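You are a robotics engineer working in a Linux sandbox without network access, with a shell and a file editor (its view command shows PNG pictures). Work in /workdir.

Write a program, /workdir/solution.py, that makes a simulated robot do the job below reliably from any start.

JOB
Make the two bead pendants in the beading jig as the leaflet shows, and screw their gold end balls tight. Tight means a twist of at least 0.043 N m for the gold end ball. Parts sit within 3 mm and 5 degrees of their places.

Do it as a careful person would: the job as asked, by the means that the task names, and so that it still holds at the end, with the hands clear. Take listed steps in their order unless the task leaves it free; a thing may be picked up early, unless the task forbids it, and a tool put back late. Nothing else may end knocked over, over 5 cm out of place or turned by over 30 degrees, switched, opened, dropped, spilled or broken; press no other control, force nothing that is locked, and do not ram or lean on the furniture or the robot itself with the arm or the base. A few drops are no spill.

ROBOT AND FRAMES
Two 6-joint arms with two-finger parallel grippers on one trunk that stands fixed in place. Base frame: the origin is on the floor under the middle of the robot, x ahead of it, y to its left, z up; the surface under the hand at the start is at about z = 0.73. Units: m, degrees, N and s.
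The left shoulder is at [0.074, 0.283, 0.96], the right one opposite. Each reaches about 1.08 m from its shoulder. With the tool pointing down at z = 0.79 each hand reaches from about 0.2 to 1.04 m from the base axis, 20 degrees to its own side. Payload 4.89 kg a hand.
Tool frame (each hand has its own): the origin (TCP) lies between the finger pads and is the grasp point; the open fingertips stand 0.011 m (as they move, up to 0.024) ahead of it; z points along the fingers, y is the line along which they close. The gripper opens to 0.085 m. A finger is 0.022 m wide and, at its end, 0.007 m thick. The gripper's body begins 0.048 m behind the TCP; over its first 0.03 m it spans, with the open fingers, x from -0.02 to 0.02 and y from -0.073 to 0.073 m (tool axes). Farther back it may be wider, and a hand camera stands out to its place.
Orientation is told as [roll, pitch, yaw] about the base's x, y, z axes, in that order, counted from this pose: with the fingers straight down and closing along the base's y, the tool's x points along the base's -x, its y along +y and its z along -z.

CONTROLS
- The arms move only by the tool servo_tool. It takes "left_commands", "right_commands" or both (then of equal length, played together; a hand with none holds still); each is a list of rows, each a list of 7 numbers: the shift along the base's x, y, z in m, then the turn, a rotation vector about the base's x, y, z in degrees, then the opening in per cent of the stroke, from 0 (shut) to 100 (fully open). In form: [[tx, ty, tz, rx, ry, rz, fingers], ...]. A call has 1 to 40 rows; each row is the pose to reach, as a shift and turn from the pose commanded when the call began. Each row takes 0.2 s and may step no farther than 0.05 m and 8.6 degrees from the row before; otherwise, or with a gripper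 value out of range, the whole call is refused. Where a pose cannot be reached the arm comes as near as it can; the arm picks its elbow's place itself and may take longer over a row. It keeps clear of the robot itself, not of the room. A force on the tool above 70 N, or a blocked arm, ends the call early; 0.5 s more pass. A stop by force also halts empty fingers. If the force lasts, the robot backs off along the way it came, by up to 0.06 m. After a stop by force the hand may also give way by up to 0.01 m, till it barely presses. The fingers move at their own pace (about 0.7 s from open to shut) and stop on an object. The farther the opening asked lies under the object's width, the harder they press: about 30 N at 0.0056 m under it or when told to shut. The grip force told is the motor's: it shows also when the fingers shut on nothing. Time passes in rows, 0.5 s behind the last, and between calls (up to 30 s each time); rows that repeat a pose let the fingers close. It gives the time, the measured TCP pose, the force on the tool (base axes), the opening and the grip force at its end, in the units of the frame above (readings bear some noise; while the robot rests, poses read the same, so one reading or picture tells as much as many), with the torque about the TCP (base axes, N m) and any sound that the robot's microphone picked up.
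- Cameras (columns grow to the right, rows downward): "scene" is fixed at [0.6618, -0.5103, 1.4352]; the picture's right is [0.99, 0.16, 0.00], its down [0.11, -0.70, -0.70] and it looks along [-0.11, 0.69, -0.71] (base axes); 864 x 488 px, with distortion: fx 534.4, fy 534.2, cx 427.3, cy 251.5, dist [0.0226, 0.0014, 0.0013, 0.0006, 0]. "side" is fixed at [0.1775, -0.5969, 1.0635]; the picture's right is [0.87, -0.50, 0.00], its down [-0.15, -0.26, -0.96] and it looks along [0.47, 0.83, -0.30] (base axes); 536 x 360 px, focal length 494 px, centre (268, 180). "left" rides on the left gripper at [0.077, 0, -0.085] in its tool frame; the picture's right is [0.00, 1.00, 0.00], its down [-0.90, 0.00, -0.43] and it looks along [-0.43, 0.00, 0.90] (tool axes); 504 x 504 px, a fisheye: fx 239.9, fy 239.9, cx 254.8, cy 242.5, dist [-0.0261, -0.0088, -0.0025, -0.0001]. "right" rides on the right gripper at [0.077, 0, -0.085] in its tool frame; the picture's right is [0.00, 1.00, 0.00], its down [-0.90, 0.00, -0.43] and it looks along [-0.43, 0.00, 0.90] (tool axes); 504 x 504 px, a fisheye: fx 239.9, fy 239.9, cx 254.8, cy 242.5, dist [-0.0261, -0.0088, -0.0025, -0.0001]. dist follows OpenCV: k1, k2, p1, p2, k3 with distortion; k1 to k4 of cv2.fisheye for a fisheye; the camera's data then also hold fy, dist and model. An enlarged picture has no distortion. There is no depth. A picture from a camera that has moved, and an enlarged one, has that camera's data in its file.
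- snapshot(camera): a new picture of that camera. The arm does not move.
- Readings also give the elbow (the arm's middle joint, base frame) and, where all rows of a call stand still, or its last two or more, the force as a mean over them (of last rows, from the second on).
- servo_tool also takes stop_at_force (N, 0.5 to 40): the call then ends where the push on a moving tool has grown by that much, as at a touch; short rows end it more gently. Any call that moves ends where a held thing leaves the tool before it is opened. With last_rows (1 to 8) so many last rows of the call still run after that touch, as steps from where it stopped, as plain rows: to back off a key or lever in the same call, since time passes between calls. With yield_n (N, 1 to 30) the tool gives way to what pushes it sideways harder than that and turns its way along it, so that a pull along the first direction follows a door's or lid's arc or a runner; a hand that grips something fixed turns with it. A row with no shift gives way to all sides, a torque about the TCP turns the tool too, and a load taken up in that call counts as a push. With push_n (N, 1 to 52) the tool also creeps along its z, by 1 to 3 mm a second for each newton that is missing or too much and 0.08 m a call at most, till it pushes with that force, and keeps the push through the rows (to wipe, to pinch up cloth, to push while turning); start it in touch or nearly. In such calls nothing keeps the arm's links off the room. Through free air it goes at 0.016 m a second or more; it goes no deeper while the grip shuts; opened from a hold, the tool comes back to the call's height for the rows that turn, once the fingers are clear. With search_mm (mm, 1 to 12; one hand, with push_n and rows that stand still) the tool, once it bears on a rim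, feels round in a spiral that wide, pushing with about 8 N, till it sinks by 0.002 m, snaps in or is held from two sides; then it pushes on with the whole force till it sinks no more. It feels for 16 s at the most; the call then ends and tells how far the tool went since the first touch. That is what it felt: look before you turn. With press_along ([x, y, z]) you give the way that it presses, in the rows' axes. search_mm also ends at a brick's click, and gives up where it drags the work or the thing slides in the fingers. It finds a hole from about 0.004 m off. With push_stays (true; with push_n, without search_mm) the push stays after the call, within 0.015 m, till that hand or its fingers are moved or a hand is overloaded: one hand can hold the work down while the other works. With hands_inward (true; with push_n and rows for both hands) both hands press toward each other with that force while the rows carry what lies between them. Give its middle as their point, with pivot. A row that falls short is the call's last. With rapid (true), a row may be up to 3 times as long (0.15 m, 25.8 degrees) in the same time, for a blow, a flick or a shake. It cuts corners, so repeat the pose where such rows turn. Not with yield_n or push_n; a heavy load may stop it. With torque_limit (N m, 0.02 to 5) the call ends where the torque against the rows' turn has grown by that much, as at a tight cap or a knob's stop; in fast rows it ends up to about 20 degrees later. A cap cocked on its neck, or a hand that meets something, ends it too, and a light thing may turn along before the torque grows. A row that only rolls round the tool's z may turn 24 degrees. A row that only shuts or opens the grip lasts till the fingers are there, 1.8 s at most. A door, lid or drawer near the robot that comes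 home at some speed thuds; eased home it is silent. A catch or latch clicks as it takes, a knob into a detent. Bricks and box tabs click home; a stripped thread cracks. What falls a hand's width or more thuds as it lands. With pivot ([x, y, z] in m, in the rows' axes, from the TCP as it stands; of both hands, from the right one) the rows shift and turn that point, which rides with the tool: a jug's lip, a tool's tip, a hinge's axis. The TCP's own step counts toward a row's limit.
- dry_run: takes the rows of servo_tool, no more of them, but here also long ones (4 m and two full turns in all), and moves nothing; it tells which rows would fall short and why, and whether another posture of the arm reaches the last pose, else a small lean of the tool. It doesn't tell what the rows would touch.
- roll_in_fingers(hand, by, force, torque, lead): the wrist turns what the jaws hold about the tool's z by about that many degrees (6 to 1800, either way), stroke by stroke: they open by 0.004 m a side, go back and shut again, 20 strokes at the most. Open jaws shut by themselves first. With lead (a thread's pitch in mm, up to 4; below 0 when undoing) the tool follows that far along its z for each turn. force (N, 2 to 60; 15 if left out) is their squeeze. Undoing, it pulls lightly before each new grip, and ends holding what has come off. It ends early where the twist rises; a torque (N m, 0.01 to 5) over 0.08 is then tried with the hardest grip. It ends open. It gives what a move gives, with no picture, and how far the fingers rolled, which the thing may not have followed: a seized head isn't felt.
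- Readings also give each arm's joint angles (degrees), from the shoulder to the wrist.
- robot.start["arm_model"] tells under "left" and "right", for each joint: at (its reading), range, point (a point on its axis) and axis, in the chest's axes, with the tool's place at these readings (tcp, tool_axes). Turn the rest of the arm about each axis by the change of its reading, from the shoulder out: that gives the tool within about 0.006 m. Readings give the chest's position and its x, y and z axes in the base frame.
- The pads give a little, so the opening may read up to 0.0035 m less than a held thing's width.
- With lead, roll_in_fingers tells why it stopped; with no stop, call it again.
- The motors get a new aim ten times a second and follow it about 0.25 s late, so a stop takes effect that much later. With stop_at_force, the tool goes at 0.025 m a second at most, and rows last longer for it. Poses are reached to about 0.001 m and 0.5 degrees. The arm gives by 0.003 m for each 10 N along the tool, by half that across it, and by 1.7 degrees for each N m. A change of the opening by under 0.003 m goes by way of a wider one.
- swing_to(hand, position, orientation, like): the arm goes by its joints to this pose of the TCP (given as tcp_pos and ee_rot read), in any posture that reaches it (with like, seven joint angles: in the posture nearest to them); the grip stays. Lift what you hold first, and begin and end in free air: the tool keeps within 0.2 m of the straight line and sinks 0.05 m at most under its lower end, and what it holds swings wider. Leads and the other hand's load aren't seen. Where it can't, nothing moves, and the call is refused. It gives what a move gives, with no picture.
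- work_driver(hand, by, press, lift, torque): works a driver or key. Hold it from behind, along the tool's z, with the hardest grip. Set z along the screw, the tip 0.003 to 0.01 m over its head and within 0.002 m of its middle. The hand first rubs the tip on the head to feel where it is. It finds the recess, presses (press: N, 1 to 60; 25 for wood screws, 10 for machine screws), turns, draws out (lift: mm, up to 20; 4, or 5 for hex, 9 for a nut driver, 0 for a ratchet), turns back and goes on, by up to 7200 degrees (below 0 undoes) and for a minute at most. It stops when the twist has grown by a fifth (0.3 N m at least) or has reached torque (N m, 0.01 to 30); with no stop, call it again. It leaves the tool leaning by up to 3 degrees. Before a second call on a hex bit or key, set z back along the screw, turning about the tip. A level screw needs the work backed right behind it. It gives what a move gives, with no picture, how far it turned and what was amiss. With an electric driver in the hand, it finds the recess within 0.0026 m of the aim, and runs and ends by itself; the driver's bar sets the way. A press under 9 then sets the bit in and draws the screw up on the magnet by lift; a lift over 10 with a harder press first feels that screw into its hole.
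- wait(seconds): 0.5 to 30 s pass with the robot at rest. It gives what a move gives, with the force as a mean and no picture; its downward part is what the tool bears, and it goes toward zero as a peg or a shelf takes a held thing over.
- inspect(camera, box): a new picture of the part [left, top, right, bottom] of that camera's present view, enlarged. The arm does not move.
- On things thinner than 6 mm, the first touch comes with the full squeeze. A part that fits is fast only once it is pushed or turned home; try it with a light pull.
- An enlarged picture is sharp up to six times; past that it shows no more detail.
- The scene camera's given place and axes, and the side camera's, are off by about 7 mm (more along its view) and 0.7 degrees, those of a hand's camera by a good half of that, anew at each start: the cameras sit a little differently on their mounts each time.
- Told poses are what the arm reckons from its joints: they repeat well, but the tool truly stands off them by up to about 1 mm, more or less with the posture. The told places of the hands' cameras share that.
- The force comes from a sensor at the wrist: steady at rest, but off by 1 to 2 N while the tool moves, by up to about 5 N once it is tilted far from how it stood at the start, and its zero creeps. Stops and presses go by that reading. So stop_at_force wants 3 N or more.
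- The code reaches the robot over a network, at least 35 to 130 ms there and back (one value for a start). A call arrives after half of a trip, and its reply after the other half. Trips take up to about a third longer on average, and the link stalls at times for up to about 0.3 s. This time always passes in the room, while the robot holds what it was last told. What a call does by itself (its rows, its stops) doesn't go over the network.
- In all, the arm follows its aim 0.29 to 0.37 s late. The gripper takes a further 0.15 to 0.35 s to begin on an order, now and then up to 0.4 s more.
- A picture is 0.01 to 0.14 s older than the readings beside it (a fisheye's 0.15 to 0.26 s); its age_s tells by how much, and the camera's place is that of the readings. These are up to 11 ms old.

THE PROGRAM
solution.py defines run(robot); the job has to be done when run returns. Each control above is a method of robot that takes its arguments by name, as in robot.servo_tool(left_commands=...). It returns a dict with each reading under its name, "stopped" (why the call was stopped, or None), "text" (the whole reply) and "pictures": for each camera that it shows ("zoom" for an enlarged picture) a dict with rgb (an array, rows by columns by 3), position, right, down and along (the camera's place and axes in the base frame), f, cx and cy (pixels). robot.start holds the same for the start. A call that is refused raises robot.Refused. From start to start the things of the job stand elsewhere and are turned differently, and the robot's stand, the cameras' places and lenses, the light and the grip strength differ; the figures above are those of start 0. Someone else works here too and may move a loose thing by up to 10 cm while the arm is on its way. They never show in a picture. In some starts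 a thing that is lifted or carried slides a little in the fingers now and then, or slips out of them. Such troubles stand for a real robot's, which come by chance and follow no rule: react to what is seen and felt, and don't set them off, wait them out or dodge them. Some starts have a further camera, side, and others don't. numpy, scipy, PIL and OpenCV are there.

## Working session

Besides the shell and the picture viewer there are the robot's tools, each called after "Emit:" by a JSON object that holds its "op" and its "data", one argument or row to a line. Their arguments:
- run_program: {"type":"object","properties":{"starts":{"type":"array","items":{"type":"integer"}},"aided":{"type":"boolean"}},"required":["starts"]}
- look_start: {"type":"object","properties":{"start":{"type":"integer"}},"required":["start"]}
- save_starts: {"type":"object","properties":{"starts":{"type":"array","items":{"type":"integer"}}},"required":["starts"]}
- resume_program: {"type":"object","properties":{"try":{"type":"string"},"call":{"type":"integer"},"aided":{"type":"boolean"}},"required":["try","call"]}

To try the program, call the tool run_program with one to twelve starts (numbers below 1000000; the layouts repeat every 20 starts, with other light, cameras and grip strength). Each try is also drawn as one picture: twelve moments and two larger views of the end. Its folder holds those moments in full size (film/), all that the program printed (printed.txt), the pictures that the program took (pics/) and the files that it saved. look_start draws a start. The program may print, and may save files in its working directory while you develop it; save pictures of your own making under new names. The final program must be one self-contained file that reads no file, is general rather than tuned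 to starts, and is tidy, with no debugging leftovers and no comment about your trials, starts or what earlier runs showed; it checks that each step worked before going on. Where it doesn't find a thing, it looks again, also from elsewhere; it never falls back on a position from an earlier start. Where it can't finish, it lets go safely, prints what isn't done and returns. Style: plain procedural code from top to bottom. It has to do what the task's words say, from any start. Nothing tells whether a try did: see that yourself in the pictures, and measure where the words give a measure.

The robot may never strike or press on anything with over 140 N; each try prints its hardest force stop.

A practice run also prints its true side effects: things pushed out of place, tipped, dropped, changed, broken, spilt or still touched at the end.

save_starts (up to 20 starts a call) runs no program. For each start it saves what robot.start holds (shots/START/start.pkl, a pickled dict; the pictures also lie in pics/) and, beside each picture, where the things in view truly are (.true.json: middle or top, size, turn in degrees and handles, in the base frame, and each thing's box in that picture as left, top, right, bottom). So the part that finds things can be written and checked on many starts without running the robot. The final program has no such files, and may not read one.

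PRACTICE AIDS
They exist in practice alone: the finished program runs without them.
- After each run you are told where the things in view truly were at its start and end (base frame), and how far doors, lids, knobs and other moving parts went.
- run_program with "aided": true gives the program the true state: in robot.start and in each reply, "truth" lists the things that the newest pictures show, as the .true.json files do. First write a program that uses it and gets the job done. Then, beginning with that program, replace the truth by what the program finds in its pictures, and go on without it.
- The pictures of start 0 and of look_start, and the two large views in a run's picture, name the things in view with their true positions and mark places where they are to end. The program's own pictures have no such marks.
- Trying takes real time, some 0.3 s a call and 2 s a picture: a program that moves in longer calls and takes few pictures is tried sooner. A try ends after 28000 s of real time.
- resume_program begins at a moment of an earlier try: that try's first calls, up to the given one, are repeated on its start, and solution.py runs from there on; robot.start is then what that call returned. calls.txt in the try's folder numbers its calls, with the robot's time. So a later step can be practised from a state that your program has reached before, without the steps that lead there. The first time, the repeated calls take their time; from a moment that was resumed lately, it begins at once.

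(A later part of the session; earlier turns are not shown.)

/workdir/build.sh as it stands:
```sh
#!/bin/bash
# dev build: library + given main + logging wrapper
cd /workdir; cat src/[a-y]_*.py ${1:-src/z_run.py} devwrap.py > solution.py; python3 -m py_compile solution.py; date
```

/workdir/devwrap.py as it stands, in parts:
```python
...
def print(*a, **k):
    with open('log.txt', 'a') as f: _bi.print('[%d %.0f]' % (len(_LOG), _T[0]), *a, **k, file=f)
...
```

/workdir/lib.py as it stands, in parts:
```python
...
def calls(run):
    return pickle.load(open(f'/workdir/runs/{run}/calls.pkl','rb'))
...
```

Emit:
{"op": "run_program", "data": {
  "starts": [42,43,44,45,46,47,48,49,50,51,52,53]
}}

```text
start 42: the program ran to its end; ended at 774 s after 511 calls; force stops 0; side effects: none; picture: runs/018_start42/film.png
truly, at the start (base frame, m): pendant bar middle [0.776, 0.302, 0.783], turned -82.0 degrees; silver spacer bead middle [0.489, -0.085, 0.735], turned -52.0 degrees; teal barrel bead middle [0.72, 0.38, 0.737], turned 96.0 degrees; cream round bead middle [0.636, -0.044, 0.739], turned 50.0 degrees; teal barrel bead middle [0.633, 0.347, 0.737], turned 31.0 degrees; silver spacer bead middle [0.576, 0.014, 0.735], turned -19.0 degrees; pendant bar middle [0.783, 0.255, 0.783], turned -82.0 degrees; black drum bead middle [0.651, 0.247, 0.736], turned 138.0 degrees; orange round bead middle [0.821, 0.139, 0.738], turned -120.0 degrees; red melon bead middle [0.704, 0.267, 0.739], turned -91.0 degrees; blue barrel bead middle [0.752, -0.021, 0.739], turned -138.0 degrees; gold end ball middle [0.806, 0.058, 0.737], turned -77.0 degrees; gold end ball middle [0.632, 0.107, 0.737], turned -93.0 degrees; green round bead middle [0.713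, -0.099, 0.738], turned -90.0 degrees; copper sheet middle [0.668, -0.283, 0.747], turned -90.0 degrees; plate rest middle [0.718, -0.283, 0.738], turned -90.0 degrees
truly, at the end (base frame, m): pendant bar middle [0.738, 0.133, 0.79], turned -94.0 degrees; silver spacer bead middle [0.738, 0.133, 0.824], turned -59.0 degrees; teal barrel bead middle [0.739, 0.133, 0.78], turned 87.0 degrees; cream round bead middle [0.739, 0.133, 0.796], turned 42.0 degrees; teal barrel bead middle [0.739, 0.133, 0.812], turned 22.0 degrees; silver spacer bead middle [0.738, 0.133, 0.768], turned -31.0 degrees; pendant bar middle [0.738, 0.061, 0.79], turned -94.0 degrees; black drum bead middle [0.738, 0.061, 0.769], turned 121.0 degrees; orange round bead middle [0.738, 0.061, 0.784], turned -129.0 degrees; red melon bead middle [0.738, 0.061, 0.801], turned -106.0 degrees; blue barrel bead middle [0.738, 0.061, 0.82], turned -127.0 degrees; gold end ball middle [0.738, 0.061, 0.837], turned -62.0 degrees; gold end ball middle [0.738, 0.133, 0.837], turned -96.0 degrees; brass thumb nut middle [0.643, -0.463, 0.738], turned -90.0 degrees; copper sheet middle [0.668, -0.283, 0.747], turned -90.0 degrees; purple barrel bead middle [0.643, 0.168, 0.737], turned -90.0 degrees
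Both pendants are made and their end balls are tight.

start 43: the program ran to its end; ended at 757 s after 489 calls; force stops 0; side effects: none; picture: runs/018_start43/film.png
truly, at the start (base frame, m): pendant bar middle [0.558, 0.267, 0.783], turned -55.0 degrees; silver spacer bead middle [0.572, 0.093, 0.735], turned -90.0 degrees; teal barrel bead middle [0.737, 0.329, 0.737], turned -88.0 degrees; cream round bead middle [0.726, 0.188, 0.739], turned 136.0 degrees; teal barrel bead middle [0.58, 0.015, 0.737], turned -141.0 degrees; silver spacer bead middle [0.531, -0.046, 0.735], turned -142.0 degrees; pendant bar middle [0.585, 0.228, 0.783], turned -55.0 degrees; black drum bead middle [0.547, -0.105, 0.736], turned -28.0 degrees; orange round bead middle [0.481, 0.239, 0.738], turned -25.0 degrees; red melon bead middle [0.719, 0.113, 0.739], turned -22.0 degrees; blue barrel bead middle [0.439, -0.067, 0.739], turned 159.0 degrees; gold end ball middle [0.511, 0.045, 0.737], turned 112.0 degrees; gold end ball middle [0.691, -0.011, 0.737], turned -127.0 degrees; findings block middle [0.571, 0.247, 0.741], turned -55.0 degrees; purple barrel bead middle [0.543, 0.168, 0.737], turned -90.0 degrees; green round bead middle [0.613, -0.099, 0.738], turned -90.0 degrees
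truly, at the end (base frame, m): pendant bar middle [0.638, 0.133, 0.79], turned -94.0 degrees; silver spacer bead middle [0.638, 0.133, 0.768], turned -95.0 degrees; teal barrel bead middle [0.638, 0.133, 0.78], turned -95.0 degrees; cream round bead middle [0.638, 0.133, 0.796], turned 130.0 degrees; teal barrel bead middle [0.638, 0.132, 0.812], turned -147.0 degrees; silver spacer bead middle [0.638, 0.132, 0.824], turned -147.0 degrees; pendant bar middle [0.638, 0.061, 0.79], turned -94.0 degrees; black drum bead middle [0.638, 0.061, 0.769], turned -30.0 degrees; orange round bead middle [0.638, 0.061, 0.784], turned -29.0 degrees; red melon bead middle [0.638, 0.061, 0.801], turned -26.0 degrees; blue barrel bead middle [0.638, 0.061, 0.82], turned 154.0 degrees; gold end ball middle [0.638, 0.133, 0.837], turned 108.0 degrees; gold end ball middle [0.638, 0.061, 0.837], turned -131.0 degrees; brass thumb nut middle [0.543, -0.463, 0.738], turned -90.0 degrees; findings block middle [0.571, 0.247, 0.741], turned -55.0 degrees; copper sheet middle [0.568, -0.283, 0.747], turned -90.0 degrees
Both pendants are made and their end balls are tight.

start 44: the program ran to its end; ended at 702 s after 437 calls; force stops 0; side effects: none; picture: runs/018_start44/film.png
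truly, at the start (base frame, m): pendant bar middle [0.686, 0.28, 0.783], turned -104.0 degrees; silver spacer bead middle [0.691, -0.133, 0.735], turned 105.0 degrees; teal barrel bead middle [0.509, 0.262, 0.737], turned -111.0 degrees; cream round bead middle [0.727, 0.008, 0.739], turned -117.0 degrees; teal barrel bead middle [0.633, 0.39, 0.737], turned -64.0 degrees; silver spacer bead middle [0.713, 0.059, 0.735], turned 8.0 degrees; pendant bar middle [0.674, 0.233, 0.783], turned -104.0 degrees; black drum bead middle [0.585, -0.173, 0.736], turned 162.0 degrees; orange round bead middle [0.449, 0.208, 0.738], turned -2.0 degrees; red melon bead middle [0.707, 0.173, 0.739], turned -91.0 degrees; blue barrel bead middle [0.547, 0.208, 0.739], turned 16.0 degrees; gold end ball middle [0.522, 0.339, 0.737], turned 110.0 degrees; gold end ball middle [0.675, -0.03, 0.737], turned -131.0 degrees; findings block middle [0.68, 0.257, 0.741], turned -104.0 degrees; guide plate middle [0.668, -0.283, 0.751], turned -90.0 degrees; purple barrel bead middle [0.543, 0.168, 0.737], turned -90.0 degrees
truly, at the end (base frame, m): pendant bar middle [0.638, 0.133, 0.79], turned -94.0 degrees; silver spacer bead middle [0.638, 0.133, 0.768], turned 103.0 degrees; teal barrel bead middle [0.638, 0.133, 0.812], turned -121.0 degrees; cream round bead middle [0.638, 0.133, 0.796], turned -123.0 degrees; teal barrel bead middle [0.639, 0.133, 0.78], turned -77.0 degrees; silver spacer bead middle [0.638, 0.133, 0.824], turned 0.0 degrees; pendant bar middle [0.638, 0.061, 0.79], turned -94.0 degrees; black drum bead middle [0.638, 0.061, 0.769], turned 157.0 degrees; orange round bead middle [0.639, 0.061, 0.784], turned -6.0 degrees; red melon bead middle [0.638, 0.061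, 0.801], turned -84.0 degrees; blue barrel bead middle [0.639, 0.061, 0.82], turned -26.0 degrees; gold end ball middle [0.638, 0.061, 0.837], turned 108.0 degrees; gold end ball middle [0.638, 0.133, 0.837], turned -125.0 degrees; brass thumb nut middle [0.543, -0.463, 0.738], turned -90.0 degrees; copper sheet middle [0.568, -0.283, 0.747], turned -90.0 degrees; purple barrel bead middle [0.543, 0.168, 0.737], turned -90.0 degrees
Both pendants are made and their end balls are tight.

start 45: the program ran to its end; ended at 696 s after 432 calls; force stops 0; side effects: none; picture: runs/018_start45/film.png
truly, at the start (base frame, m): pendant bar middle [0.573, 0.404, 0.783], turned -98.0 degrees; silver spacer bead middle [0.68, 0.045, 0.735], turned 80.0 degrees; teal barrel bead middle [0.687, 0.417, 0.737], turned -41.0 degrees; cream round bead middle [0.736, 0.191, 0.739], turned -19.0 degrees; teal barrel bead middle [0.463, 0.417, 0.737], turned -141.0 degrees; silver spacer bead middle [0.757, -0.038, 0.735], turned -1.0 degrees; pendant bar middle [0.566, 0.356, 0.783], turned -98.0 degrees; black drum bead middle [0.656, -0.038, 0.736], turned -60.0 degrees; orange round bead middle [0.5, 0.139, 0.738], turned -41.0 degrees; red melon bead middle [0.462, 0.301, 0.739], turned 19.0 degrees; blue barrel bead middle [0.722, 0.063, 0.739], turned -23.0 degrees; gold end ball middle [0.559, 0.137, 0.737], turned -156.0 degrees; gold end ball middle [0.462, 0.168, 0.737], turned -101.0 degrees; green round bead middle [0.613, 0.001, 0.738], turned -90.0 degrees; findings block middle [0.569, 0.38, 0.741], turned -98.0 degrees; copper sheet middle [0.568, -0.183, 0.747], turned -90.0 degrees
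truly, at the end (base frame, m): pendant bar middle [0.638, 0.233, 0.79], turned -94.0 degrees; silver spacer bead middle [0.638, 0.233, 0.824], turned 50.0 degrees; teal barrel bead middle [0.638, 0.233, 0.812], turned -43.0 degrees; cream round bead middle [0.638, 0.233, 0.796], turned -23.0 degrees; teal barrel bead middle [0.638, 0.233, 0.78], turned -158.0 degrees; silver spacer bead middle [0.638, 0.233, 0.768], turned -47.0 degrees; pendant bar middle [0.638, 0.161, 0.79], turned -94.0 degrees; black drum bead middle [0.638, 0.161, 0.769], turned -67.0 degrees; orange round bead middle [0.638, 0.161, 0.784], turned -43.0 degrees; red melon bead middle [0.638, 0.161, 0.801], turned 17.0 degrees; blue barrel bead middle [0.638, 0.161, 0.82], turned -26.0 degrees; gold end ball middle [0.638, 0.161, 0.837], turned -160.0 degrees; gold end ball middle [0.638, 0.233, 0.837], turned -105.0 degrees; findings block middle [0.569, 0.38, 0.741], turned -98.0 degrees; brass thumb nut middle [0.543, -0.363, 0.738], turned -90.0 degrees; purple barrel bead middle [0.543, 0.268, 0.737], turned -90.0 degrees
Both pendants are made and their end balls are tight.

start 46: the program ran to its end; ended at 992 s after 696 calls; force stops 0; side effects: none; picture: runs/018_start46/film.png
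truly, at the start (base frame, m): pendant bar middle [0.635, 0.299, 0.783], turned -96.0 degrees; silver spacer bead middle [0.573, -0.08, 0.735], turned -166.0 degrees; teal barrel bead middle [0.613, 0.353, 0.737], turned -35.0 degrees; cream round bead middle [0.485, -0.039, 0.739], turned 162.0 degrees; teal barrel bead middle [0.491, 0.275, 0.737], turned 27.0 degrees; silver spacer bead middle [0.484, -0.145, 0.735], turned -78.0 degrees; pendant bar middle [0.63, 0.252, 0.783], turned -96.0 degrees; black drum bead middle [0.384, -0.055, 0.736], turned -34.0 degrees; orange round bead middle [0.518, 0.223, 0.738], turned -143.0 degrees; red melon bead middle [0.618, 0.412, 0.739], turned 70.0 degrees; blue barrel bead middle [0.542, -0.148, 0.739], turned 105.0 degrees; gold end ball middle [0.563, 0.102, 0.737], turned -136.0 degrees; gold end ball middle [0.682, -0.051, 0.737], turned -112.0 degrees; green round bead middle [0.613, -0.099, 0.738], turned -90.0 degrees; findings block middle [0.632, 0.276, 0.741], turned -96.0 degrees; copper sheet middle [0.568, -0.283, 0.747], turned -90.0 degrees
truly, at the end (base frame, m): pendant bar middle [0.638, 0.133, 0.79], turned -94.0 degrees; silver spacer bead middle [0.638, 0.133, 0.824], turned -168.0 degrees; teal barrel bead middle [0.638, 0.133, 0.812], turned 12.0 degrees; cream round bead middle [0.638, 0.133, 0.796], turned 155.0 degrees; teal barrel bead middle [0.638, 0.133, 0.78], turned 20.0 degrees; silver spacer bead middle [0.638, 0.133, 0.768], turned -81.0 degrees; pendant bar middle [0.638, 0.061, 0.79], turned -93.0 degrees; black drum bead middle [0.638, 0.061, 0.769], turned -37.0 degrees; orange round bead middle [0.638, 0.061, 0.784], turned -147.0 degrees; red melon bead middle [0.638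, 0.061, 0.801], turned 66.0 degrees; blue barrel bead middle [0.638, 0.061, 0.82], turned 103.0 degrees; gold end ball middle [0.638, 0.133, 0.837], turned -140.0 degrees; gold end ball middle [0.638, 0.061, 0.837], turned -112.0 degrees; brass thumb nut middle [0.543, -0.463, 0.738], turned -90.0 degrees; copper sheet middle [0.568, -0.283, 0.747], turned -90.0 degrees; findings block middle [0.632, 0.276, 0.741], turned -96.0 degrees
Both pendants are made and their end balls are tight.

start 47: the program ran to its end; ended at 692 s after 443 calls; force stops 0; side effects: none; picture: runs/018_start47/film.png
truly, at the start (base frame, m): pendant bar middle [0.609, 0.322, 0.783], turned -53.0 degrees; silver spacer bead middle [0.53, 0.037, 0.735], turned 94.0 degrees; teal barrel bead middle [0.558, 0.216, 0.737], turned 93.0 degrees; cream round bead middle [0.581, -0.038, 0.739], turned -165.0 degrees; teal barrel bead middle [0.524, 0.12, 0.737], turned 84.0 degrees; silver spacer bead middle [0.427, 0.021, 0.735], turned -119.0 degrees; pendant bar middle [0.638, 0.283, 0.783], turned -53.0 degrees; black drum bead middle [0.451, -0.11, 0.736], turned -62.0 degrees; orange round bead middle [0.627, 0.216, 0.738], turned -156.0 degrees; red melon bead middle [0.715, 0.026, 0.739], turned -160.0 degrees; blue barrel bead middle [0.742, -0.175, 0.739], turned 21.0 degrees; gold end ball middle [0.577, 0.037, 0.737], turned -77.0 degrees; gold end ball middle [0.568, 0.107, 0.737], turned -14.0 degrees; green round bead middle [0.613, -0.099, 0.738], turned -90.0 degrees; copper sheet middle [0.568, -0.283, 0.747], turned -90.0 degrees; plate rest middle [0.618, -0.283, 0.738], turned -90.0 degrees
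truly, at the end (base frame, m): pendant bar middle [0.638, 0.133, 0.79], turned -94.0 degrees; silver spacer bead middle [0.638, 0.133, 0.824], turned 90.0 degrees; teal barrel bead middle [0.638, 0.133, 0.812], turned 89.0 degrees; cream round bead middle [0.638, 0.133, 0.796], turned -167.0 degrees; teal barrel bead middle [0.638, 0.133, 0.78], turned 80.0 degrees; silver spacer bead middle [0.638, 0.133, 0.768], turned -119.0 degrees; pendant bar middle [0.638, 0.061, 0.79], turned -94.0 degrees; black drum bead middle [0.638, 0.061, 0.769], turned -72.0 degrees; orange round bead middle [0.638, 0.061, 0.784], turned 156.0 degrees; red melon bead middle [0.638, 0.061, 0.801], turned -167.0 degrees; blue barrel bead middle [0.638, 0.061, 0.82], turned 13.0 degrees; gold end ball middle [0.638, 0.061, 0.837], turned -68.0 degrees; gold end ball middle [0.638, 0.133, 0.837], turned -8.0 degrees; brass thumb nut middle [0.543, -0.463, 0.738], turned -90.0 degrees; findings block middle [0.624, 0.302, 0.741], turned -53.0 degrees; copper sheet middle [0.568, -0.283, 0.747], turned -90.0 degrees
Both pendants are made and their end balls are tight.

start 48: the program ran to its end; ended at 688 s after 419 calls; force stops 0; side effects: none; picture: runs/018_start48/film.png
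truly, at the start (base frame, m): pendant bar middle [0.668, 0.317, 0.783], turned -118.0 degrees; silver spacer bead middle [0.561, 0.121, 0.735], turned -156.0 degrees; teal barrel bead middle [0.433, 0.13, 0.737], turned -107.0 degrees; cream round bead middle [0.678, -0.175, 0.739], turned 41.0 degrees; teal barrel bead middle [0.484, 0.171, 0.737], turned -96.0 degrees; silver spacer bead middle [0.657, -0.067, 0.735], turned 139.0 degrees; pendant bar middle [0.645, 0.275, 0.783], turned -118.0 degrees; black drum bead middle [0.501, -0.14, 0.736], turned 148.0 degrees; orange round bead middle [0.592, -0.046, 0.738], turned 165.0 degrees; red melon bead middle [0.761, 0.315, 0.739], turned 112.0 degrees; blue barrel bead middle [0.742, -0.103, 0.739], turned 98.0 degrees; gold end ball middle [0.586, 0.198, 0.737], turned -122.0 degrees; gold end ball middle [0.717, -0.061, 0.737], turned -40.0 degrees; findings block middle [0.656, 0.296, 0.741], turned -118.0 degrees; guide plate middle [0.668, -0.283, 0.751], turned -90.0 degrees; bead pattern card middle [0.816, 0.467, 0.856], turned -103.0 degrees
truly, at the end (base frame, m): pendant bar middle [0.638, 0.133, 0.79], turned -94.0 degrees; silver spacer bead middle [0.638, 0.133, 0.824], turned -161.0 degrees; teal barrel bead middle [0.638, 0.133, 0.78], turned -114.0 degrees; cream round bead middle [0.638, 0.133, 0.796], turned 37.0 degrees; teal barrel bead middle [0.638, 0.133, 0.812], turned -100.0 degrees; silver spacer bead middle [0.638, 0.133, 0.768], turned 135.0 degrees; pendant bar middle [0.638, 0.06, 0.79], turned -94.0 degrees; black drum bead middle [0.637, 0.061, 0.769], turned 145.0 degrees; orange round bead middle [0.638, 0.061, 0.784], turned 159.0 degrees; red melon bead middle [0.639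, 0.061, 0.801], turned 109.0 degrees; blue barrel bead middle [0.638, 0.061, 0.82], turned 94.0 degrees; gold end ball middle [0.638, 0.133, 0.837], turned -125.0 degrees; gold end ball middle [0.638, 0.06, 0.837], turned -41.0 degrees; brass thumb nut middle [0.543, -0.463, 0.738], turned -90.0 degrees; copper sheet middle [0.568, -0.284, 0.747], turned -90.0 degrees; findings block middle [0.656, 0.296, 0.741], turned -118.0 degrees
Both pendants are made and their end balls are tight.

start 49: the program ran to its end; ended at 706 s after 416 calls; force stops 0; side effects: none; picture: runs/018_start49/film.png
truly, at the start (base frame, m): pendant bar middle [0.661, 0.293, 0.783], turned -101.0 degrees; silver spacer bead middle [0.684, -0.172, 0.735], turned 71.0 degrees; teal barrel bead middle [0.604, 0.372, 0.737], turned 172.0 degrees; cream round bead middle [0.542, -0.043, 0.739], turned -96.0 degrees; teal barrel bead middle [0.515, 0.094, 0.737], turned -58.0 degrees; silver spacer bead middle [0.727, 0.017, 0.735], turned 179.0 degrees; pendant bar middle [0.652, 0.246, 0.783], turned -101.0 degrees; black drum bead middle [0.648, -0.079, 0.736], turned 169.0 degrees; orange round bead middle [0.592, 0.289, 0.738], turned -62.0 degrees; red melon bead middle [0.705, 0.138, 0.739], turned 106.0 degrees; blue barrel bead middle [0.378, 0.111, 0.739], turned 156.0 degrees; gold end ball middle [0.728, 0.22, 0.737], turned 77.0 degrees; gold end ball middle [0.647, -0.022, 0.737], turned -128.0 degrees; copper sheet middle [0.568, -0.283, 0.747], turned -90.0 degrees; green round bead middle [0.613, -0.099, 0.738], turned -90.0 degrees; guide plate middle [0.668, -0.283, 0.751], turned -90.0 degrees
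truly, at the end (base frame, m): pendant bar middle [0.638, 0.133, 0.79], turned -94.0 degrees; silver spacer bead middle [0.638, 0.133, 0.768], turned 65.0 degrees; teal barrel bead middle [0.638, 0.132, 0.78], turned 167.0 degrees; cream round bead middle [0.638, 0.133, 0.796], turned -100.0 degrees; teal barrel bead middle [0.639, 0.133, 0.812], turned -63.0 degrees; silver spacer bead middle [0.638, 0.133, 0.824], turned 176.0 degrees; pendant bar middle [0.638, 0.061, 0.79], turned -94.0 degrees; black drum bead middle [0.638, 0.061, 0.769], turned 164.0 degrees; orange round bead middle [0.638, 0.061, 0.784], turned -68.0 degrees; red melon bead middle [0.638, 0.061, 0.801], turned 103.0 degrees; blue barrel bead middle [0.638, 0.061, 0.82], turned 153.0 degrees; gold end ball middle [0.638, 0.133, 0.837], turned 68.0 degrees; gold end ball middle [0.638, 0.061, 0.837], turned -100.0 degrees; brass thumb nut middle [0.543, -0.463, 0.738], turned -90.0 degrees; copper sheet middle [0.568, -0.283, 0.747], turned -90.0 degrees; purple barrel bead middle [0.543, 0.168, 0.737], turned -90.0 degrees
Both pendants are made and their end balls are tight.

start 50: the program ran to its end; ended at 692 s after 438 calls; force stops 0; side effects: none; picture: runs/018_start50/film.png
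truly, at the start (base frame, m): pendant bar middle [0.715, 0.286, 0.783], turned -86.0 degrees; silver spacer bead middle [0.704, 0.132, 0.735], turned 110.0 degrees; teal barrel bead middle [0.528, 0.21, 0.737], turned -73.0 degrees; cream round bead middle [0.545, -0.015, 0.739], turned 114.0 degrees; teal barrel bead middle [0.59, 0.26, 0.737], turned -173.0 degrees; silver spacer bead middle [0.676, -0.021, 0.735], turned 7.0 degrees; pendant bar middle [0.719, 0.238, 0.783], turned -86.0 degrees; black drum bead middle [0.629, 0.205, 0.736], turned -146.0 degrees; orange round bead middle [0.47, 0.192, 0.738], turned -95.0 degrees; red melon bead middle [0.47, 0.273, 0.739], turned -73.0 degrees; blue barrel bead middle [0.538, 0.071, 0.739], turned -148.0 degrees; gold end ball middle [0.63, 0.274, 0.737], turned -2.0 degrees; gold end ball middle [0.478, 0.018, 0.737], turned 124.0 degrees; green round bead middle [0.613, -0.099, 0.738], turned -90.0 degrees; purple barrel bead middle [0.543, 0.168, 0.737], turned -90.0 degrees; copper sheet middle [0.568, -0.283, 0.747], turned -90.0 degrees
truly, at the end (base frame, m): pendant bar middle [0.638, 0.061, 0.79], turned -94.0 degrees; silver spacer bead middle [0.638, 0.133, 0.768], turned 93.0 degrees; teal barrel bead middle [0.638, 0.133, 0.812], turned -100.0 degrees; cream round bead middle [0.638, 0.133, 0.796], turned 97.0 degrees; teal barrel bead middle [0.638, 0.133, 0.78], turned 171.0 degrees; silver spacer bead middle [0.638, 0.133, 0.824], turned -10.0 degrees; pendant bar middle [0.638, 0.133, 0.79], turned -94.0 degrees; black drum bead middle [0.637, 0.06, 0.769], turned 151.0 degrees; orange round bead middle [0.638, 0.06, 0.784], turned -100.0 degrees; red melon bead middle [0.639, 0.061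, 0.801], turned -71.0 degrees; blue barrel bead middle [0.638, 0.06, 0.82], turned -153.0 degrees; gold end ball middle [0.638, 0.133, 0.837], turned -6.0 degrees; gold end ball middle [0.638, 0.061, 0.837], turned 119.0 degrees; brass thumb nut middle [0.543, -0.463, 0.738], turned -90.0 degrees; copper sheet middle [0.568, -0.283, 0.747], turned -90.0 degrees; purple barrel bead middle [0.543, 0.168, 0.737], turned -90.0 degrees
Both pendants are made and their end balls are tight.

start 51: the program ran to its end; ended at 695 s after 438 calls; force stops 0; side effects: none; picture: runs/018_start51/film.png
truly, at the start (base frame, m): pendant bar middle [0.65, 0.269, 0.783], turned -91.0 degrees; silver spacer bead middle [0.483, 0.037, 0.735], turned 53.0 degrees; teal barrel bead middle [0.477, 0.184, 0.737], turned 159.0 degrees; cream round bead middle [0.524, 0.014, 0.739], turned 128.0 degrees; teal barrel bead middle [0.622, 0.332, 0.737], turned 44.0 degrees; silver spacer bead middle [0.738, 0.077, 0.735], turned 17.0 degrees; pendant bar middle [0.649, 0.221, 0.783], turned -91.0 degrees; black drum bead middle [0.593, -0.142, 0.736], turned 126.0 degrees; orange round bead middle [0.525, 0.082, 0.738], turned -9.0 degrees; red melon bead middle [0.713, 0.284, 0.739], turned -57.0 degrees; blue barrel bead middle [0.643, -0.153, 0.739], turned -15.0 degrees; gold end ball middle [0.474, 0.1, 0.737], turned -159.0 degrees; gold end ball middle [0.701, -0.026, 0.737], turned -52.0 degrees; green round bead middle [0.613, -0.099, 0.738], turned -90.0 degrees; copper sheet middle [0.568, -0.283, 0.747], turned -90.0 degrees; guide plate middle [0.668, -0.283, 0.751], turned -90.0 degrees
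truly, at the end (base frame, m): pendant bar middle [0.638, 0.061, 0.79], turned -94.0 degrees; silver spacer bead middle [0.638, 0.132, 0.768], turned 48.0 degrees; teal barrel bead middle [0.638, 0.133, 0.812], turned 153.0 degrees; cream round bead middle [0.638, 0.133, 0.796], turned 123.0 degrees; teal barrel bead middle [0.638, 0.132, 0.78], turned 39.0 degrees; silver spacer bead middle [0.638, 0.133, 0.824], turned 18.0 degrees; pendant bar middle [0.638, 0.133, 0.79], turned -94.0 degrees; black drum bead middle [0.638, 0.06, 0.769], turned 117.0 degrees; orange round bead middle [0.638, 0.061, 0.784], turned -18.0 degrees; red melon bead middle [0.639, 0.061, 0.801], turned -65.0 degrees; blue barrel bead middle [0.638, 0.061, 0.82], turned -24.0 degrees; gold end ball middle [0.638, 0.133, 0.837], turned -158.0 degrees; gold end ball middle [0.638, 0.061, 0.837], turned -49.0 degrees; brass thumb nut middle [0.543, -0.463, 0.738], turned -90.0 degrees; copper sheet middle [0.568, -0.283, 0.747], turned -90.0 degrees; purple barrel bead middle [0.543, 0.168, 0.737], turned -90.0 degrees
Both pendants are made and their end balls are tight.

start 52: the program ran to its end; ended at 806 s after 581 calls; force stops 0; side effects: none; picture: runs/018_start52/film.png
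truly, at the start (base frame, m): pendant bar middle [0.589, 0.283, 0.783], turned -117.0 degrees; silver spacer bead middle [0.739, 0.095, 0.735], turned 127.0 degrees; teal barrel bead middle [0.52, 0.089, 0.737], turned 173.0 degrees; cream round bead middle [0.692, -0.085, 0.739], turned 60.0 degrees; teal barrel bead middle [0.473, 0.303, 0.737], turned 138.0 degrees; silver spacer bead middle [0.546, 0.052, 0.735], turned -51.0 degrees; pendant bar middle [0.567, 0.241, 0.783], turned -117.0 degrees; black drum bead middle [0.557, -0.177, 0.736], turned -92.0 degrees; orange round bead middle [0.493, 0.262, 0.738], turned 27.0 degrees; red melon bead middle [0.708, 0.143, 0.739], turned -77.0 degrees; blue barrel bead middle [0.527, -0.069, 0.739], turned 106.0 degrees; gold end ball middle [0.444, 0.072, 0.737], turned -38.0 degrees; gold end ball middle [0.481, 0.063, 0.737], turned -61.0 degrees; guide plate middle [0.668, -0.283, 0.751], turned -90.0 degrees; findings block middle [0.578, 0.262, 0.741], turned -117.0 degrees; plate rest middle [0.618, -0.283, 0.738], turned -90.0 degrees
truly, at the end (base frame, m): pendant bar middle [0.638, 0.061, 0.79], turned -94.0 degrees; silver spacer bead middle [0.638, 0.133, 0.824], turned 129.0 degrees; teal barrel bead middle [0.639, 0.133, 0.78], turned 170.0 degrees; cream round bead middle [0.638, 0.133, 0.796], turned 57.0 degrees; teal barrel bead middle [0.638, 0.133, 0.812], turned 134.0 degrees; silver spacer bead middle [0.638, 0.133, 0.768], turned -55.0 degrees; pendant bar middle [0.638, 0.133, 0.79], turned -94.0 degrees; black drum bead middle [0.638, 0.06, 0.769], turned -98.0 degrees; orange round bead middle [0.638, 0.06, 0.784], turned 14.0 degrees; red melon bead middle [0.638, 0.06, 0.801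], turned -81.0 degrees; blue barrel bead middle [0.638, 0.06, 0.82], turned 102.0 degrees; gold end ball middle [0.638, 0.133, 0.837], turned -36.0 degrees; gold end ball middle [0.638, 0.061, 0.837], turned -67.0 degrees; brass thumb nut middle [0.543, -0.463, 0.738], turned -90.0 degrees; findings block middle [0.578, 0.262, 0.741], turned -117.0 degrees; copper sheet middle [0.568, -0.283, 0.747], turned -90.0 degrees
Both pendants are made and their end balls are tight.

start 53: the program ran to its end; ended at 638 s after 399 calls; force stops 0; side effects: none; picture: runs/018_start53/film.png
truly, at the start (base frame, m): pendant bar middle [0.628, 0.287, 0.783], turned -65.0 degrees; silver spacer bead middle [0.461, 0.051, 0.735], turned -32.0 degrees; teal barrel bead middle [0.513, 0.116, 0.737], turned 4.0 degrees; cream round bead middle [0.416, -0.129, 0.739], turned 179.0 degrees; teal barrel bead middle [0.533, 0.365, 0.737], turned -113.0 degrees; silver spacer bead middle [0.58, -0.038, 0.735], turned 107.0 degrees; pendant bar middle [0.649, 0.244, 0.783], turned -65.0 degrees; black drum bead middle [0.566, 0.053, 0.736], turned -73.0 degrees; orange round bead middle [0.483, 0.17, 0.738], turned 117.0 degrees; red melon bead middle [0.374, 0.199, 0.739], turned 63.0 degrees; blue barrel bead middle [0.507, 0.053, 0.739], turned 80.0 degrees; gold end ball middle [0.554, 0.283, 0.737], turned -15.0 degrees; gold end ball middle [0.479, 0.091, 0.737], turned 143.0 degrees; green round bead middle [0.613, -0.099, 0.738], turned -90.0 degrees; findings block middle [0.639, 0.266, 0.741], turned -65.0 degrees; copper sheet middle [0.568, -0.283, 0.747], turned -90.0 degrees
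truly, at the end (base frame, m): pendant bar middle [0.638, 0.061, 0.79], turned -94.0 degrees; silver spacer bead middle [0.638, 0.132, 0.768], turned -31.0 degrees; teal barrel bead middle [0.638, 0.133, 0.812], turned -6.0 degrees; cream round bead middle [0.638, 0.133, 0.796], turned 170.0 degrees; teal barrel bead middle [0.638, 0.132, 0.78], turned -121.0 degrees; silver spacer bead middle [0.638, 0.133, 0.824], turned 105.0 degrees; pendant bar middle [0.638, 0.133, 0.79], turned -94.0 degrees; black drum bead middle [0.638, 0.061, 0.769], turned -57.0 degrees; orange round bead middle [0.638, 0.061, 0.784], turned 108.0 degrees; red melon bead middle [0.638, 0.061, 0.801], turned 63.0 degrees; blue barrel bead middle [0.638, 0.061, 0.82], turned 75.0 degrees; gold end ball middle [0.638, 0.133, 0.837], turned -27.0 degrees; gold end ball middle [0.638, 0.061, 0.837], turned 141.0 degrees; brass thumb nut middle [0.543, -0.463, 0.738], turned -90.0 degrees; copper sheet middle [0.568, -0.283, 0.747], turned -90.0 degrees; findings block middle [0.639, 0.266, 0.741], turned -65.0 degrees
Both pendants are made and their end balls are tight.
```

```bash
cd /workdir && cp solution.py tmp/final_v1.py && cp -r src tmp/src_v1 && ls runs/018_start46 | head && head -5 runs/018_start46/calls.txt | cut -c1-300 && for s in 46 52 42 43; do echo == $s; awk '{print $3}' runs/018_start$s/calls.txt | sort | uniq -c | sort -rn | head -6; done
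```

```text
calls.txt
film
film.png
pics
printed.txt
solution.py
1 3.2 s servo_tool
2 6.1 s servo_tool
3 6.2 s snapshot
4 8.5 s servo_tool
5 8.5 s inspect
== 46
    696 s
== 52
    581 s
== 42
    511 s
== 43
    489 s
```

View /workdir/runs/018_start46/film.png

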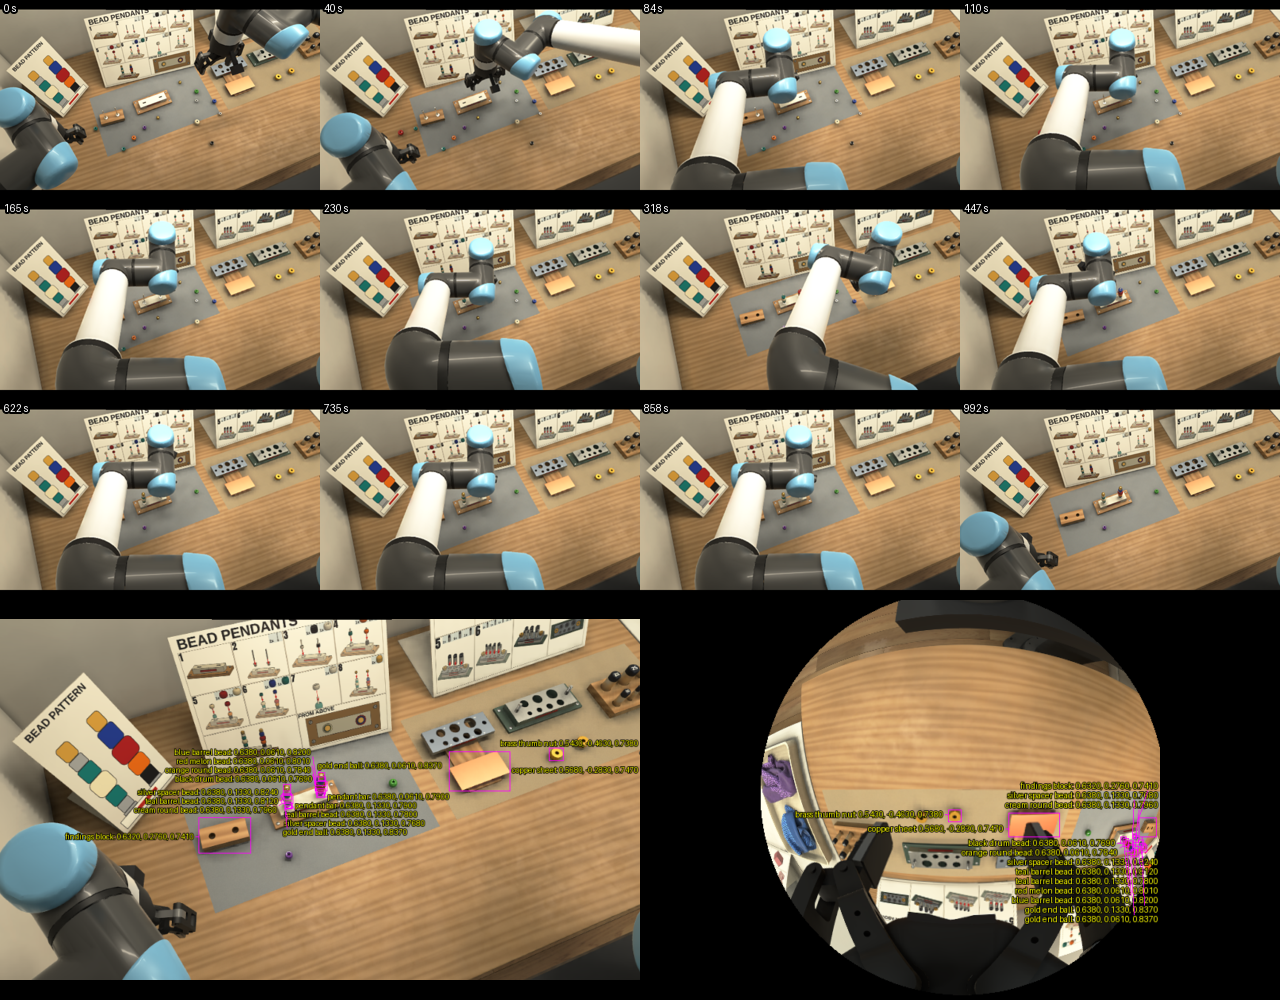

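```bash
cd /workdir && for s in 42 43 44 45 46 47 48 49 50 51 52 53; do echo "== $s: $(awk '{printf "%s", substr($4,1,1)=="w"?"w":(substr($4,1,2)=="se"?".":(substr($4,1,1)=="i"?"i":"S"))}' runs/018_start$s/calls.txt | sed 's/\.wwww/T/g' | grep -o 'i[^i]*T[^i]*' | tr '\n' ' ')"; done
```

```text
== 42: i.....T.TTTTTTTTTTTTTTT.............................T.TTTTT.. i.............................T.TTTTTTT.. 
== 43: i.............................T.TTTTT.. i.................T.TTTTTTTTTTTTTTT.............T.TTT.. 
== 44: i.............................T.T.. i.............................T.TTTTTTTTTT.. 
== 45: i.................................T.TTT.. i.............................T.TTTTT.. 
== 46: i.................................T.TTTT.. i.....T.TTTTTTTTTTTTTTT.....................T.TTTTTTTTTTTTTTTTTT.........T.TTTTTTTTTTTTTTT.....T.TTTTTTT.. 
== 47: i.................................T.TTTTTT.. i.............................T.TTTTTTTT.. 
== 48: i.............................T.TTTTTT.. i.............................T.TTTT.. 
== 49: i.............................T.TTTT.. i.............................T.TTTTTT.. 
== 50: i.............................T.TTTT.. i.................................T.TTTTT.. 
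== 51: i.................................T.TTTTTTTTTT.. i.............................T.TTTT.. 
== 52: i.............................T.TTT.. i.............................T.TTTTTTTT.. 
== 53: i.............................T.TTT.. i.............................T.TTT.. 
```

```bash
cd /workdir && ./build.sh
```

```text
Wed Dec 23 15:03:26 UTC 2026
```

Emit:
{"op": "run_program", "data": {
  "starts": [46,52],
  "aided": true
}}

```text
start 46: the program ran to its end; ended at 790 s after 510 calls; force stops 0; side effects: none; picture: runs/019_start46/film.png
truly, at the start (base frame, m): pendant bar middle [0.635, 0.299, 0.783], turned -96.0 degrees; silver spacer bead middle [0.573, -0.08, 0.735], turned -166.0 degrees; teal barrel bead middle [0.613, 0.353, 0.737], turned -35.0 degrees; cream round bead middle [0.485, -0.039, 0.739], turned 162.0 degrees; teal barrel bead middle [0.491, 0.275, 0.737], turned 27.0 degrees; silver spacer bead middle [0.484, -0.145, 0.735], turned -78.0 degrees; pendant bar middle [0.63, 0.252, 0.783], turned -96.0 degrees; black drum bead middle [0.384, -0.055, 0.736], turned -34.0 degrees; orange round bead middle [0.518, 0.223, 0.738], turned -143.0 degrees; red melon bead middle [0.618, 0.412, 0.739], turned 70.0 degrees; blue barrel bead middle [0.542, -0.148, 0.739], turned 105.0 degrees; gold end ball middle [0.563, 0.102, 0.737], turned -136.0 degrees; gold end ball middle [0.682, -0.051, 0.737], turned -112.0 degrees; green round bead middle [0.613, -0.099, 0.738], turned -90.0 degrees; findings block middle [0.632, 0.276, 0.741], turned -96.0 degrees; copper sheet middle [0.568, -0.283, 0.747], turned -90.0 degrees
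truly, at the end (base frame, m): pendant bar middle [0.638, 0.133, 0.79], turned -94.0 degrees; silver spacer bead middle [0.638, 0.133, 0.824], turned -171.0 degrees; teal barrel bead middle [0.639, 0.133, 0.78], turned 9.0 degrees; cream round bead middle [0.638, 0.133, 0.796], turned 153.0 degrees; teal barrel bead middle [0.638, 0.133, 0.812], turned 20.0 degrees; silver spacer bead middle [0.639, 0.133, 0.768], turned -81.0 degrees; pendant bar middle [0.638, 0.061, 0.79], turned -94.0 degrees; black drum bead middle [0.638, 0.061, 0.769], turned -38.0 degrees; orange round bead middle [0.638, 0.061, 0.784], turned -148.0 degrees; red melon bead middle [0.638, 0.061, 0.801], turned 65.0 degrees; blue barrel bead middle [0.638, 0.061, 0.82], turned 102.0 degrees; gold end ball middle [0.638, 0.133, 0.837], turned -140.0 degrees; gold end ball middle [0.638, 0.061, 0.837], turned -116.0 degrees; brass thumb nut middle [0.543, -0.463, 0.738], turned -90.0 degrees; copper sheet middle [0.568, -0.283, 0.747], turned -90.0 degrees; findings block middle [0.632, 0.276, 0.741], turned -96.0 degrees

start 52: the program ran to its end; ended at 695 s after 421 calls; force stops 0; side effects: none; picture: runs/019_start52/film.png
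truly, at the start (base frame, m): pendant bar middle [0.589, 0.283, 0.783], turned -117.0 degrees; silver spacer bead middle [0.739, 0.095, 0.735], turned 127.0 degrees; teal barrel bead middle [0.52, 0.089, 0.737], turned 173.0 degrees; cream round bead middle [0.692, -0.085, 0.739], turned 60.0 degrees; teal barrel bead middle [0.473, 0.303, 0.737], turned 138.0 degrees; silver spacer bead middle [0.546, 0.052, 0.735], turned -51.0 degrees; pendant bar middle [0.567, 0.241, 0.783], turned -117.0 degrees; black drum bead middle [0.557, -0.177, 0.736], turned -92.0 degrees; orange round bead middle [0.493, 0.262, 0.738], turned 27.0 degrees; red melon bead middle [0.708, 0.143, 0.739], turned -77.0 degrees; blue barrel bead middle [0.527, -0.069, 0.739], turned 106.0 degrees; gold end ball middle [0.444, 0.072, 0.737], turned -38.0 degrees; gold end ball middle [0.481, 0.063, 0.737], turned -61.0 degrees; guide plate middle [0.668, -0.283, 0.751], turned -90.0 degrees; findings block middle [0.578, 0.262, 0.741], turned -117.0 degrees; plate rest middle [0.618, -0.283, 0.738], turned -90.0 degrees
truly, at the end (base frame, m): pendant bar middle [0.638, 0.133, 0.79], turned -94.0 degrees; silver spacer bead middle [0.639, 0.133, 0.768], turned 122.0 degrees; teal barrel bead middle [0.638, 0.133, 0.812], turned 169.0 degrees; cream round bead middle [0.639, 0.133, 0.796], turned 57.0 degrees; teal barrel bead middle [0.638, 0.133, 0.78], turned 145.0 degrees; silver spacer bead middle [0.638, 0.133, 0.824], turned -56.0 degrees; pendant bar middle [0.638, 0.061, 0.79], turned -94.0 degrees; black drum bead middle [0.639, 0.061, 0.769], turned -96.0 degrees; orange round bead middle [0.639, 0.061, 0.784], turned 23.0 degrees; red melon bead middle [0.639, 0.061, 0.801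], turned -80.0 degrees; blue barrel bead middle [0.639, 0.061, 0.82], turned 104.0 degrees; gold end ball middle [0.638, 0.133, 0.837], turned -41.0 degrees; gold end ball middle [0.638, 0.061, 0.837], turned -59.0 degrees; brass thumb nut middle [0.543, -0.463, 0.738], turned -90.0 degrees; findings block middle [0.578, 0.262, 0.741], turned -117.0 degrees; copper sheet middle [0.568, -0.283, 0.747], turned -90.0 degrees
```

```bash
cd /workdir && grep -n "ball touch\|stroke\|more\|\*\|STEP ('.*gold" runs/019_start46/log.txt | sed -n '/gold/,$p' | cut -c1-230; python3 - <<'E'
import pickle,numpy as np
C=pickle.load(open('runs/019_start46/calls.pkl','rb'))
for c in C:
    if 'torque_limit' in c['kw'] and c['reply']['stopped']: print(c['reply']['stopped'], '|', c['reply']['text'][:400].replace('\n',' / ')); 
E
```

```text
124:[276 367] STEP ('left', 'gold')
131:[291 386]    * left [0.6375, 0.1325, 0.8598] 0.0136 [-0.1, -1.1, 0.9] stopped in row 8 (left hand): the force on the tool changed by as much as was asked; the commanded pose now li
132:[291 386]   ball touch [-0.4062 -0.3127 -0.7002] [-0.1, -1.1, 0.9] 169.4939206575512 [-0.0082 -0.2021 -0.    ]
133:[293 400]   stroke 0.86 [0.06, 0.05, 0.02] [0.6381 0.1329 0.8585] [0.3, -0.6, 1.0] 0.0127
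134:[297 414]   stroke 1.72 [0.03, 0.03, 0.01] [0.6384 0.1329 0.8575] [-0.1, -1.6, 0.8] 0.0132
135:[301 430]   stroke 2.58 [0.07, 0.0, 0.02] [0.6383 0.133  0.8569] [0.0, -0.7, 0.6] 0.0132
136:[305 445]   stroke 3.44 [0.08, 0.1, 0.04] [0.638  0.133  0.8564] [0.6, -0.9, 1.0] 0.0136
137:[309 459]   stroke 4.31 [0.05, 0.11, 0.03] [0.638  0.1334 0.8559] [0.5, -0.5, 0.3] 0.0136
138:[313 473]   stroke 5.17 [0.03, 0.06, 0.01] [0.6381 0.1333 0.8554] [0.2, -0.4, 0.7] 0.0136
139:[317 487]    * left [0.6383, 0.1337, 0.8549] 0.0127 [0.3, -0.8, 0.6] stopped in row 32 (left hand): the torque grew by the amount asked; the commanded pose is now the measured one
140:[317 487]   stroke 6.03 [0.09, 0.02, 0.05] [0.6383 0.1337 0.8549] [0.3, -0.8, 0.6] 0.0127
141:[329 504]     more 0.06 [0.2, -0.1, 158.2] [-0.1, -1.0, 0.6]
142:[334 509]     more 0.05 [0.2, -0.1, 155.2] [0.6, -0.9, 1.0]
143:[339 514]     more 0.055 [0.3, -0.1, 152.2] [0.4, -0.2, 0.0]
144:[344 519]     more 0.07 [0.3, 0.0, 149.2] [0.5, -0.8, 0.4]
145:[349 525]     more 0.082 [0.3, 0.0, 146.2] [0.5, -0.9, 0.9]
146:[349 525]   stroke 6.07 [0.08, 0.07, 0.1] [0.6389 0.1342 0.8546] [0.5, -0.9, 0.9] 0.0127
148:[352 527] STEP ('right', 'gold')
155:[367 551]    * left [0.6369, 0.0609, 0.8601] 0.0127 [0.5, -0.2, 1.5] stopped in row 10 (left hand): the force on the tool changed by as much as was asked; the commanded pose now l
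156:[367 551]   ball touch [-0.4943 -0.1131 -0.8019] [0.5, -0.2, 1.5] 175.2189206575512 [-0.4685 -0.4019  0.0008]
157:[369 560]    * left [0.6375, 0.0613, 0.8587] 0.0127 [-0.6, -0.6, 0.8] stopped in row 19 (left hand): the torque grew by the amount asked; the commanded pose is now the measured one
158:[369 560]   stroke 0.53 [0.08, -0.11, 0.02] [0.6375 0.0613 0.8587] [-0.6, -0.6, 0.8] 0.0127
159:[381 576]     more -0.017 [0.1, -0.3, 152.0] [0.0, -1.0, 0.7]
160:[386 581]     more 0.008 [0.1, -0.2, 149.0] [-0.3, -0.6, 1.0]
161:[391 586]     more 0.013 [0.1, -0.2, 145.9] [0.5, -0.3, 0.5]
162:[396 591]     more 0.015 [0.1, -0.2, 143.1] [0.1, -1.0, 0.6]
163:[401 597]     more 0.01 [0.1, -0.2, 139.9] [-0.1, -0.6, 0.7]
164:[406 602]     more 0.005 [0.1, -0.2, 137.1] [0.1, -0.9, 1.1]
165:[411 607]     more 0.013 [0.1, -0.2, 134.1] [0.3, -0.7, 1.1]
166:[416 612]     more 0.01 [0.1, -0.2, 130.9] [0.6, -1.3, 0.4]
167:[421 618]     more 0.003 [0.1, -0.2, 128.1] [-0.2, -1.0, 0.8]
168:[426 623]     more 0.0 [0.1, -0.1, 124.9] [0.2, -0.3, 0.7]
169:[431 628]     more 0.023 [0.0, -0.1, 121.9] [0.2, -1.0, 0.7]
170:[436 633]     more 0.013 [0.0, -0.1, 119.2] [0.5, -1.0, 0.6]
171:[441 638]     more 0.01 [0.0, -0.1, 116.1] [0.0, -1.5, 0.2]
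172:[446 644]     more 0.015 [0.0, -0.1, 112.9] [0.4, -1.0, 0.6]
173:[451 649]     more 0.013 [0.0, -0.1, 109.8] [0.2, -1.3, 0.5]
174:[451 649]   stroke 0.66 [0.16, 0.04, 0.03] [0.6382 0.0618 0.8587] [0.2, -1.3, 0.5] 0.0127
175:[455 662]   stroke 1.52 [0.03, 0.04, 0.03] [0.6389 0.0616 0.8581] [0.3, -1.1, 0.8] 0.0127
176:[459 676]   stroke 2.38 [0.1, -0.08, 0.0] [0.639  0.0617 0.8576] [-0.4, -1.7, 0.7] 0.0127
177:[463 690]   stroke 3.24 [0.03, -0.03, 0.02] [0.6391 0.0616 0.8569] [-0.4, -0.8, 1.0] 0.0127
178:[467 705]   stroke 4.1 [0.07, 0.01, 0.04] [0.6393 0.0613 0.8563] [0.1, -0.9, 1.1] 0.0132
179:[471 725]   stroke 4.96 [-0.04, 0.02, 0.04] [0.639  0.0616 0.8557] [-0.5, -1.9, 0.7] 0.0132
180:[475 742]   stroke 5.83 [0.0, -0.04, 0.01] [0.6389 0.0614 0.8551] [-0.5, -1.2, 0.9] 0.0136
181:[479 751]    * left [0.6383, 0.0615, 0.8549] 0.0136 [-0.2, -0.8, 0.0] stopped in row 11 (left hand): the torque grew by the amount asked; the commanded pose is now the measured one
182:[479 751]   stroke 6.12 [0.08, -0.04, 0.03] [0.6383 0.0615 0.8549] [-0.2, -0.8, 0.0] 0.0136
183:[491 766]     more 0.01 [0.0, -0.1, 152.2] [-0.2, -0.8, 0.6]
184:[496 771]     more 0.045 [0.0, 0.0, 149.2] [0.1, -1.0, 0.7]
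185:[501 776]     more 0.07 [0.0, 0.0, 146.2] [-0.1, -1.1, 0.5]
186:[506 781]     more 0.088 [0.2, 0.0, 143.3] [-0.5, -1.6, 0.8]
187:[506 781]   stroke 6.15 [0.06, 0.0, 0.11] [0.6388 0.0621 0.855 ] [-0.5, -1.6, 0.8] 0.0136
stopped in row 32 (left hand): the torque grew by the amount asked; the commanded pose is now the measured one | time_s: 487.4 / left_tcp_pos: [0.6383, 0.1337, 0.8549] / left_ee_rot: [0.1, -0.1, -147.8] / left_contact_force: [0.3, -0.8, 0.6] / left_torque: [0.09, 0.02, 0.05] / left_finger_gap: 0.0127 / left_grasp_force: 42.6 / left_joint angles: [14.3, 30.3, 0.0, 95.7, 125.9, 89.9, -133.5] / left_elbow: [0.266, 0.36, 1.3271] / right_tcp_pos: [0.4006, -0.4497, 1.0004] / right_ee_rot: [0.1, -0.1, 0.4] / right_contact_force: [-0.6, 
stopped in row 19 (left hand): the torque grew by the amount asked; the commanded pose is now the measured one | time_s: 560.4 / left_tcp_pos: [0.6375, 0.0613, 0.8587] / left_ee_rot: [-0.1, -0.2, -17.0] / left_contact_force: [-0.6, -0.6, 0.8] / left_torque: [0.08, -0.11, 0.02] / left_finger_gap: 0.0127 / left_grasp_force: 42.6 / left_joint angles: [20.4, 33.8, 0.0, 89.0, 123.0, 89.9, 3.4] / left_elbow: [0.2791, 0.3307, 1.313] / right_tcp_pos: [0.4006, -0.4497, 1.0004] / right_ee_rot: [0.1, -0.1, 0.4] / right_contact_force: [-0.6,
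stopped in row 11 (left hand): the torque grew by the amount asked; the commanded pose is now the measured one | time_s: 751.1 / left_tcp_pos: [0.6383, 0.0615, 0.8549] / left_ee_rot: [-0.1, 0.0, 70.2] / left_contact_force: [-0.2, -0.8, 0.0] / left_torque: [0.08, -0.04, 0.03] / left_finger_gap: 0.0136 / left_grasp_force: 42.8 / left_joint angles: [20.4, 34.2, 0.0, 89.0, 123.3, 90.0, 90.7] / left_elbow: [0.2812, 0.33, 1.312] / right_tcp_pos: [0.4006, -0.4497, 1.0004] / right_ee_rot: [0.1, -0.1, 0.4] / right_contact_force: [0.0, 0.6
```

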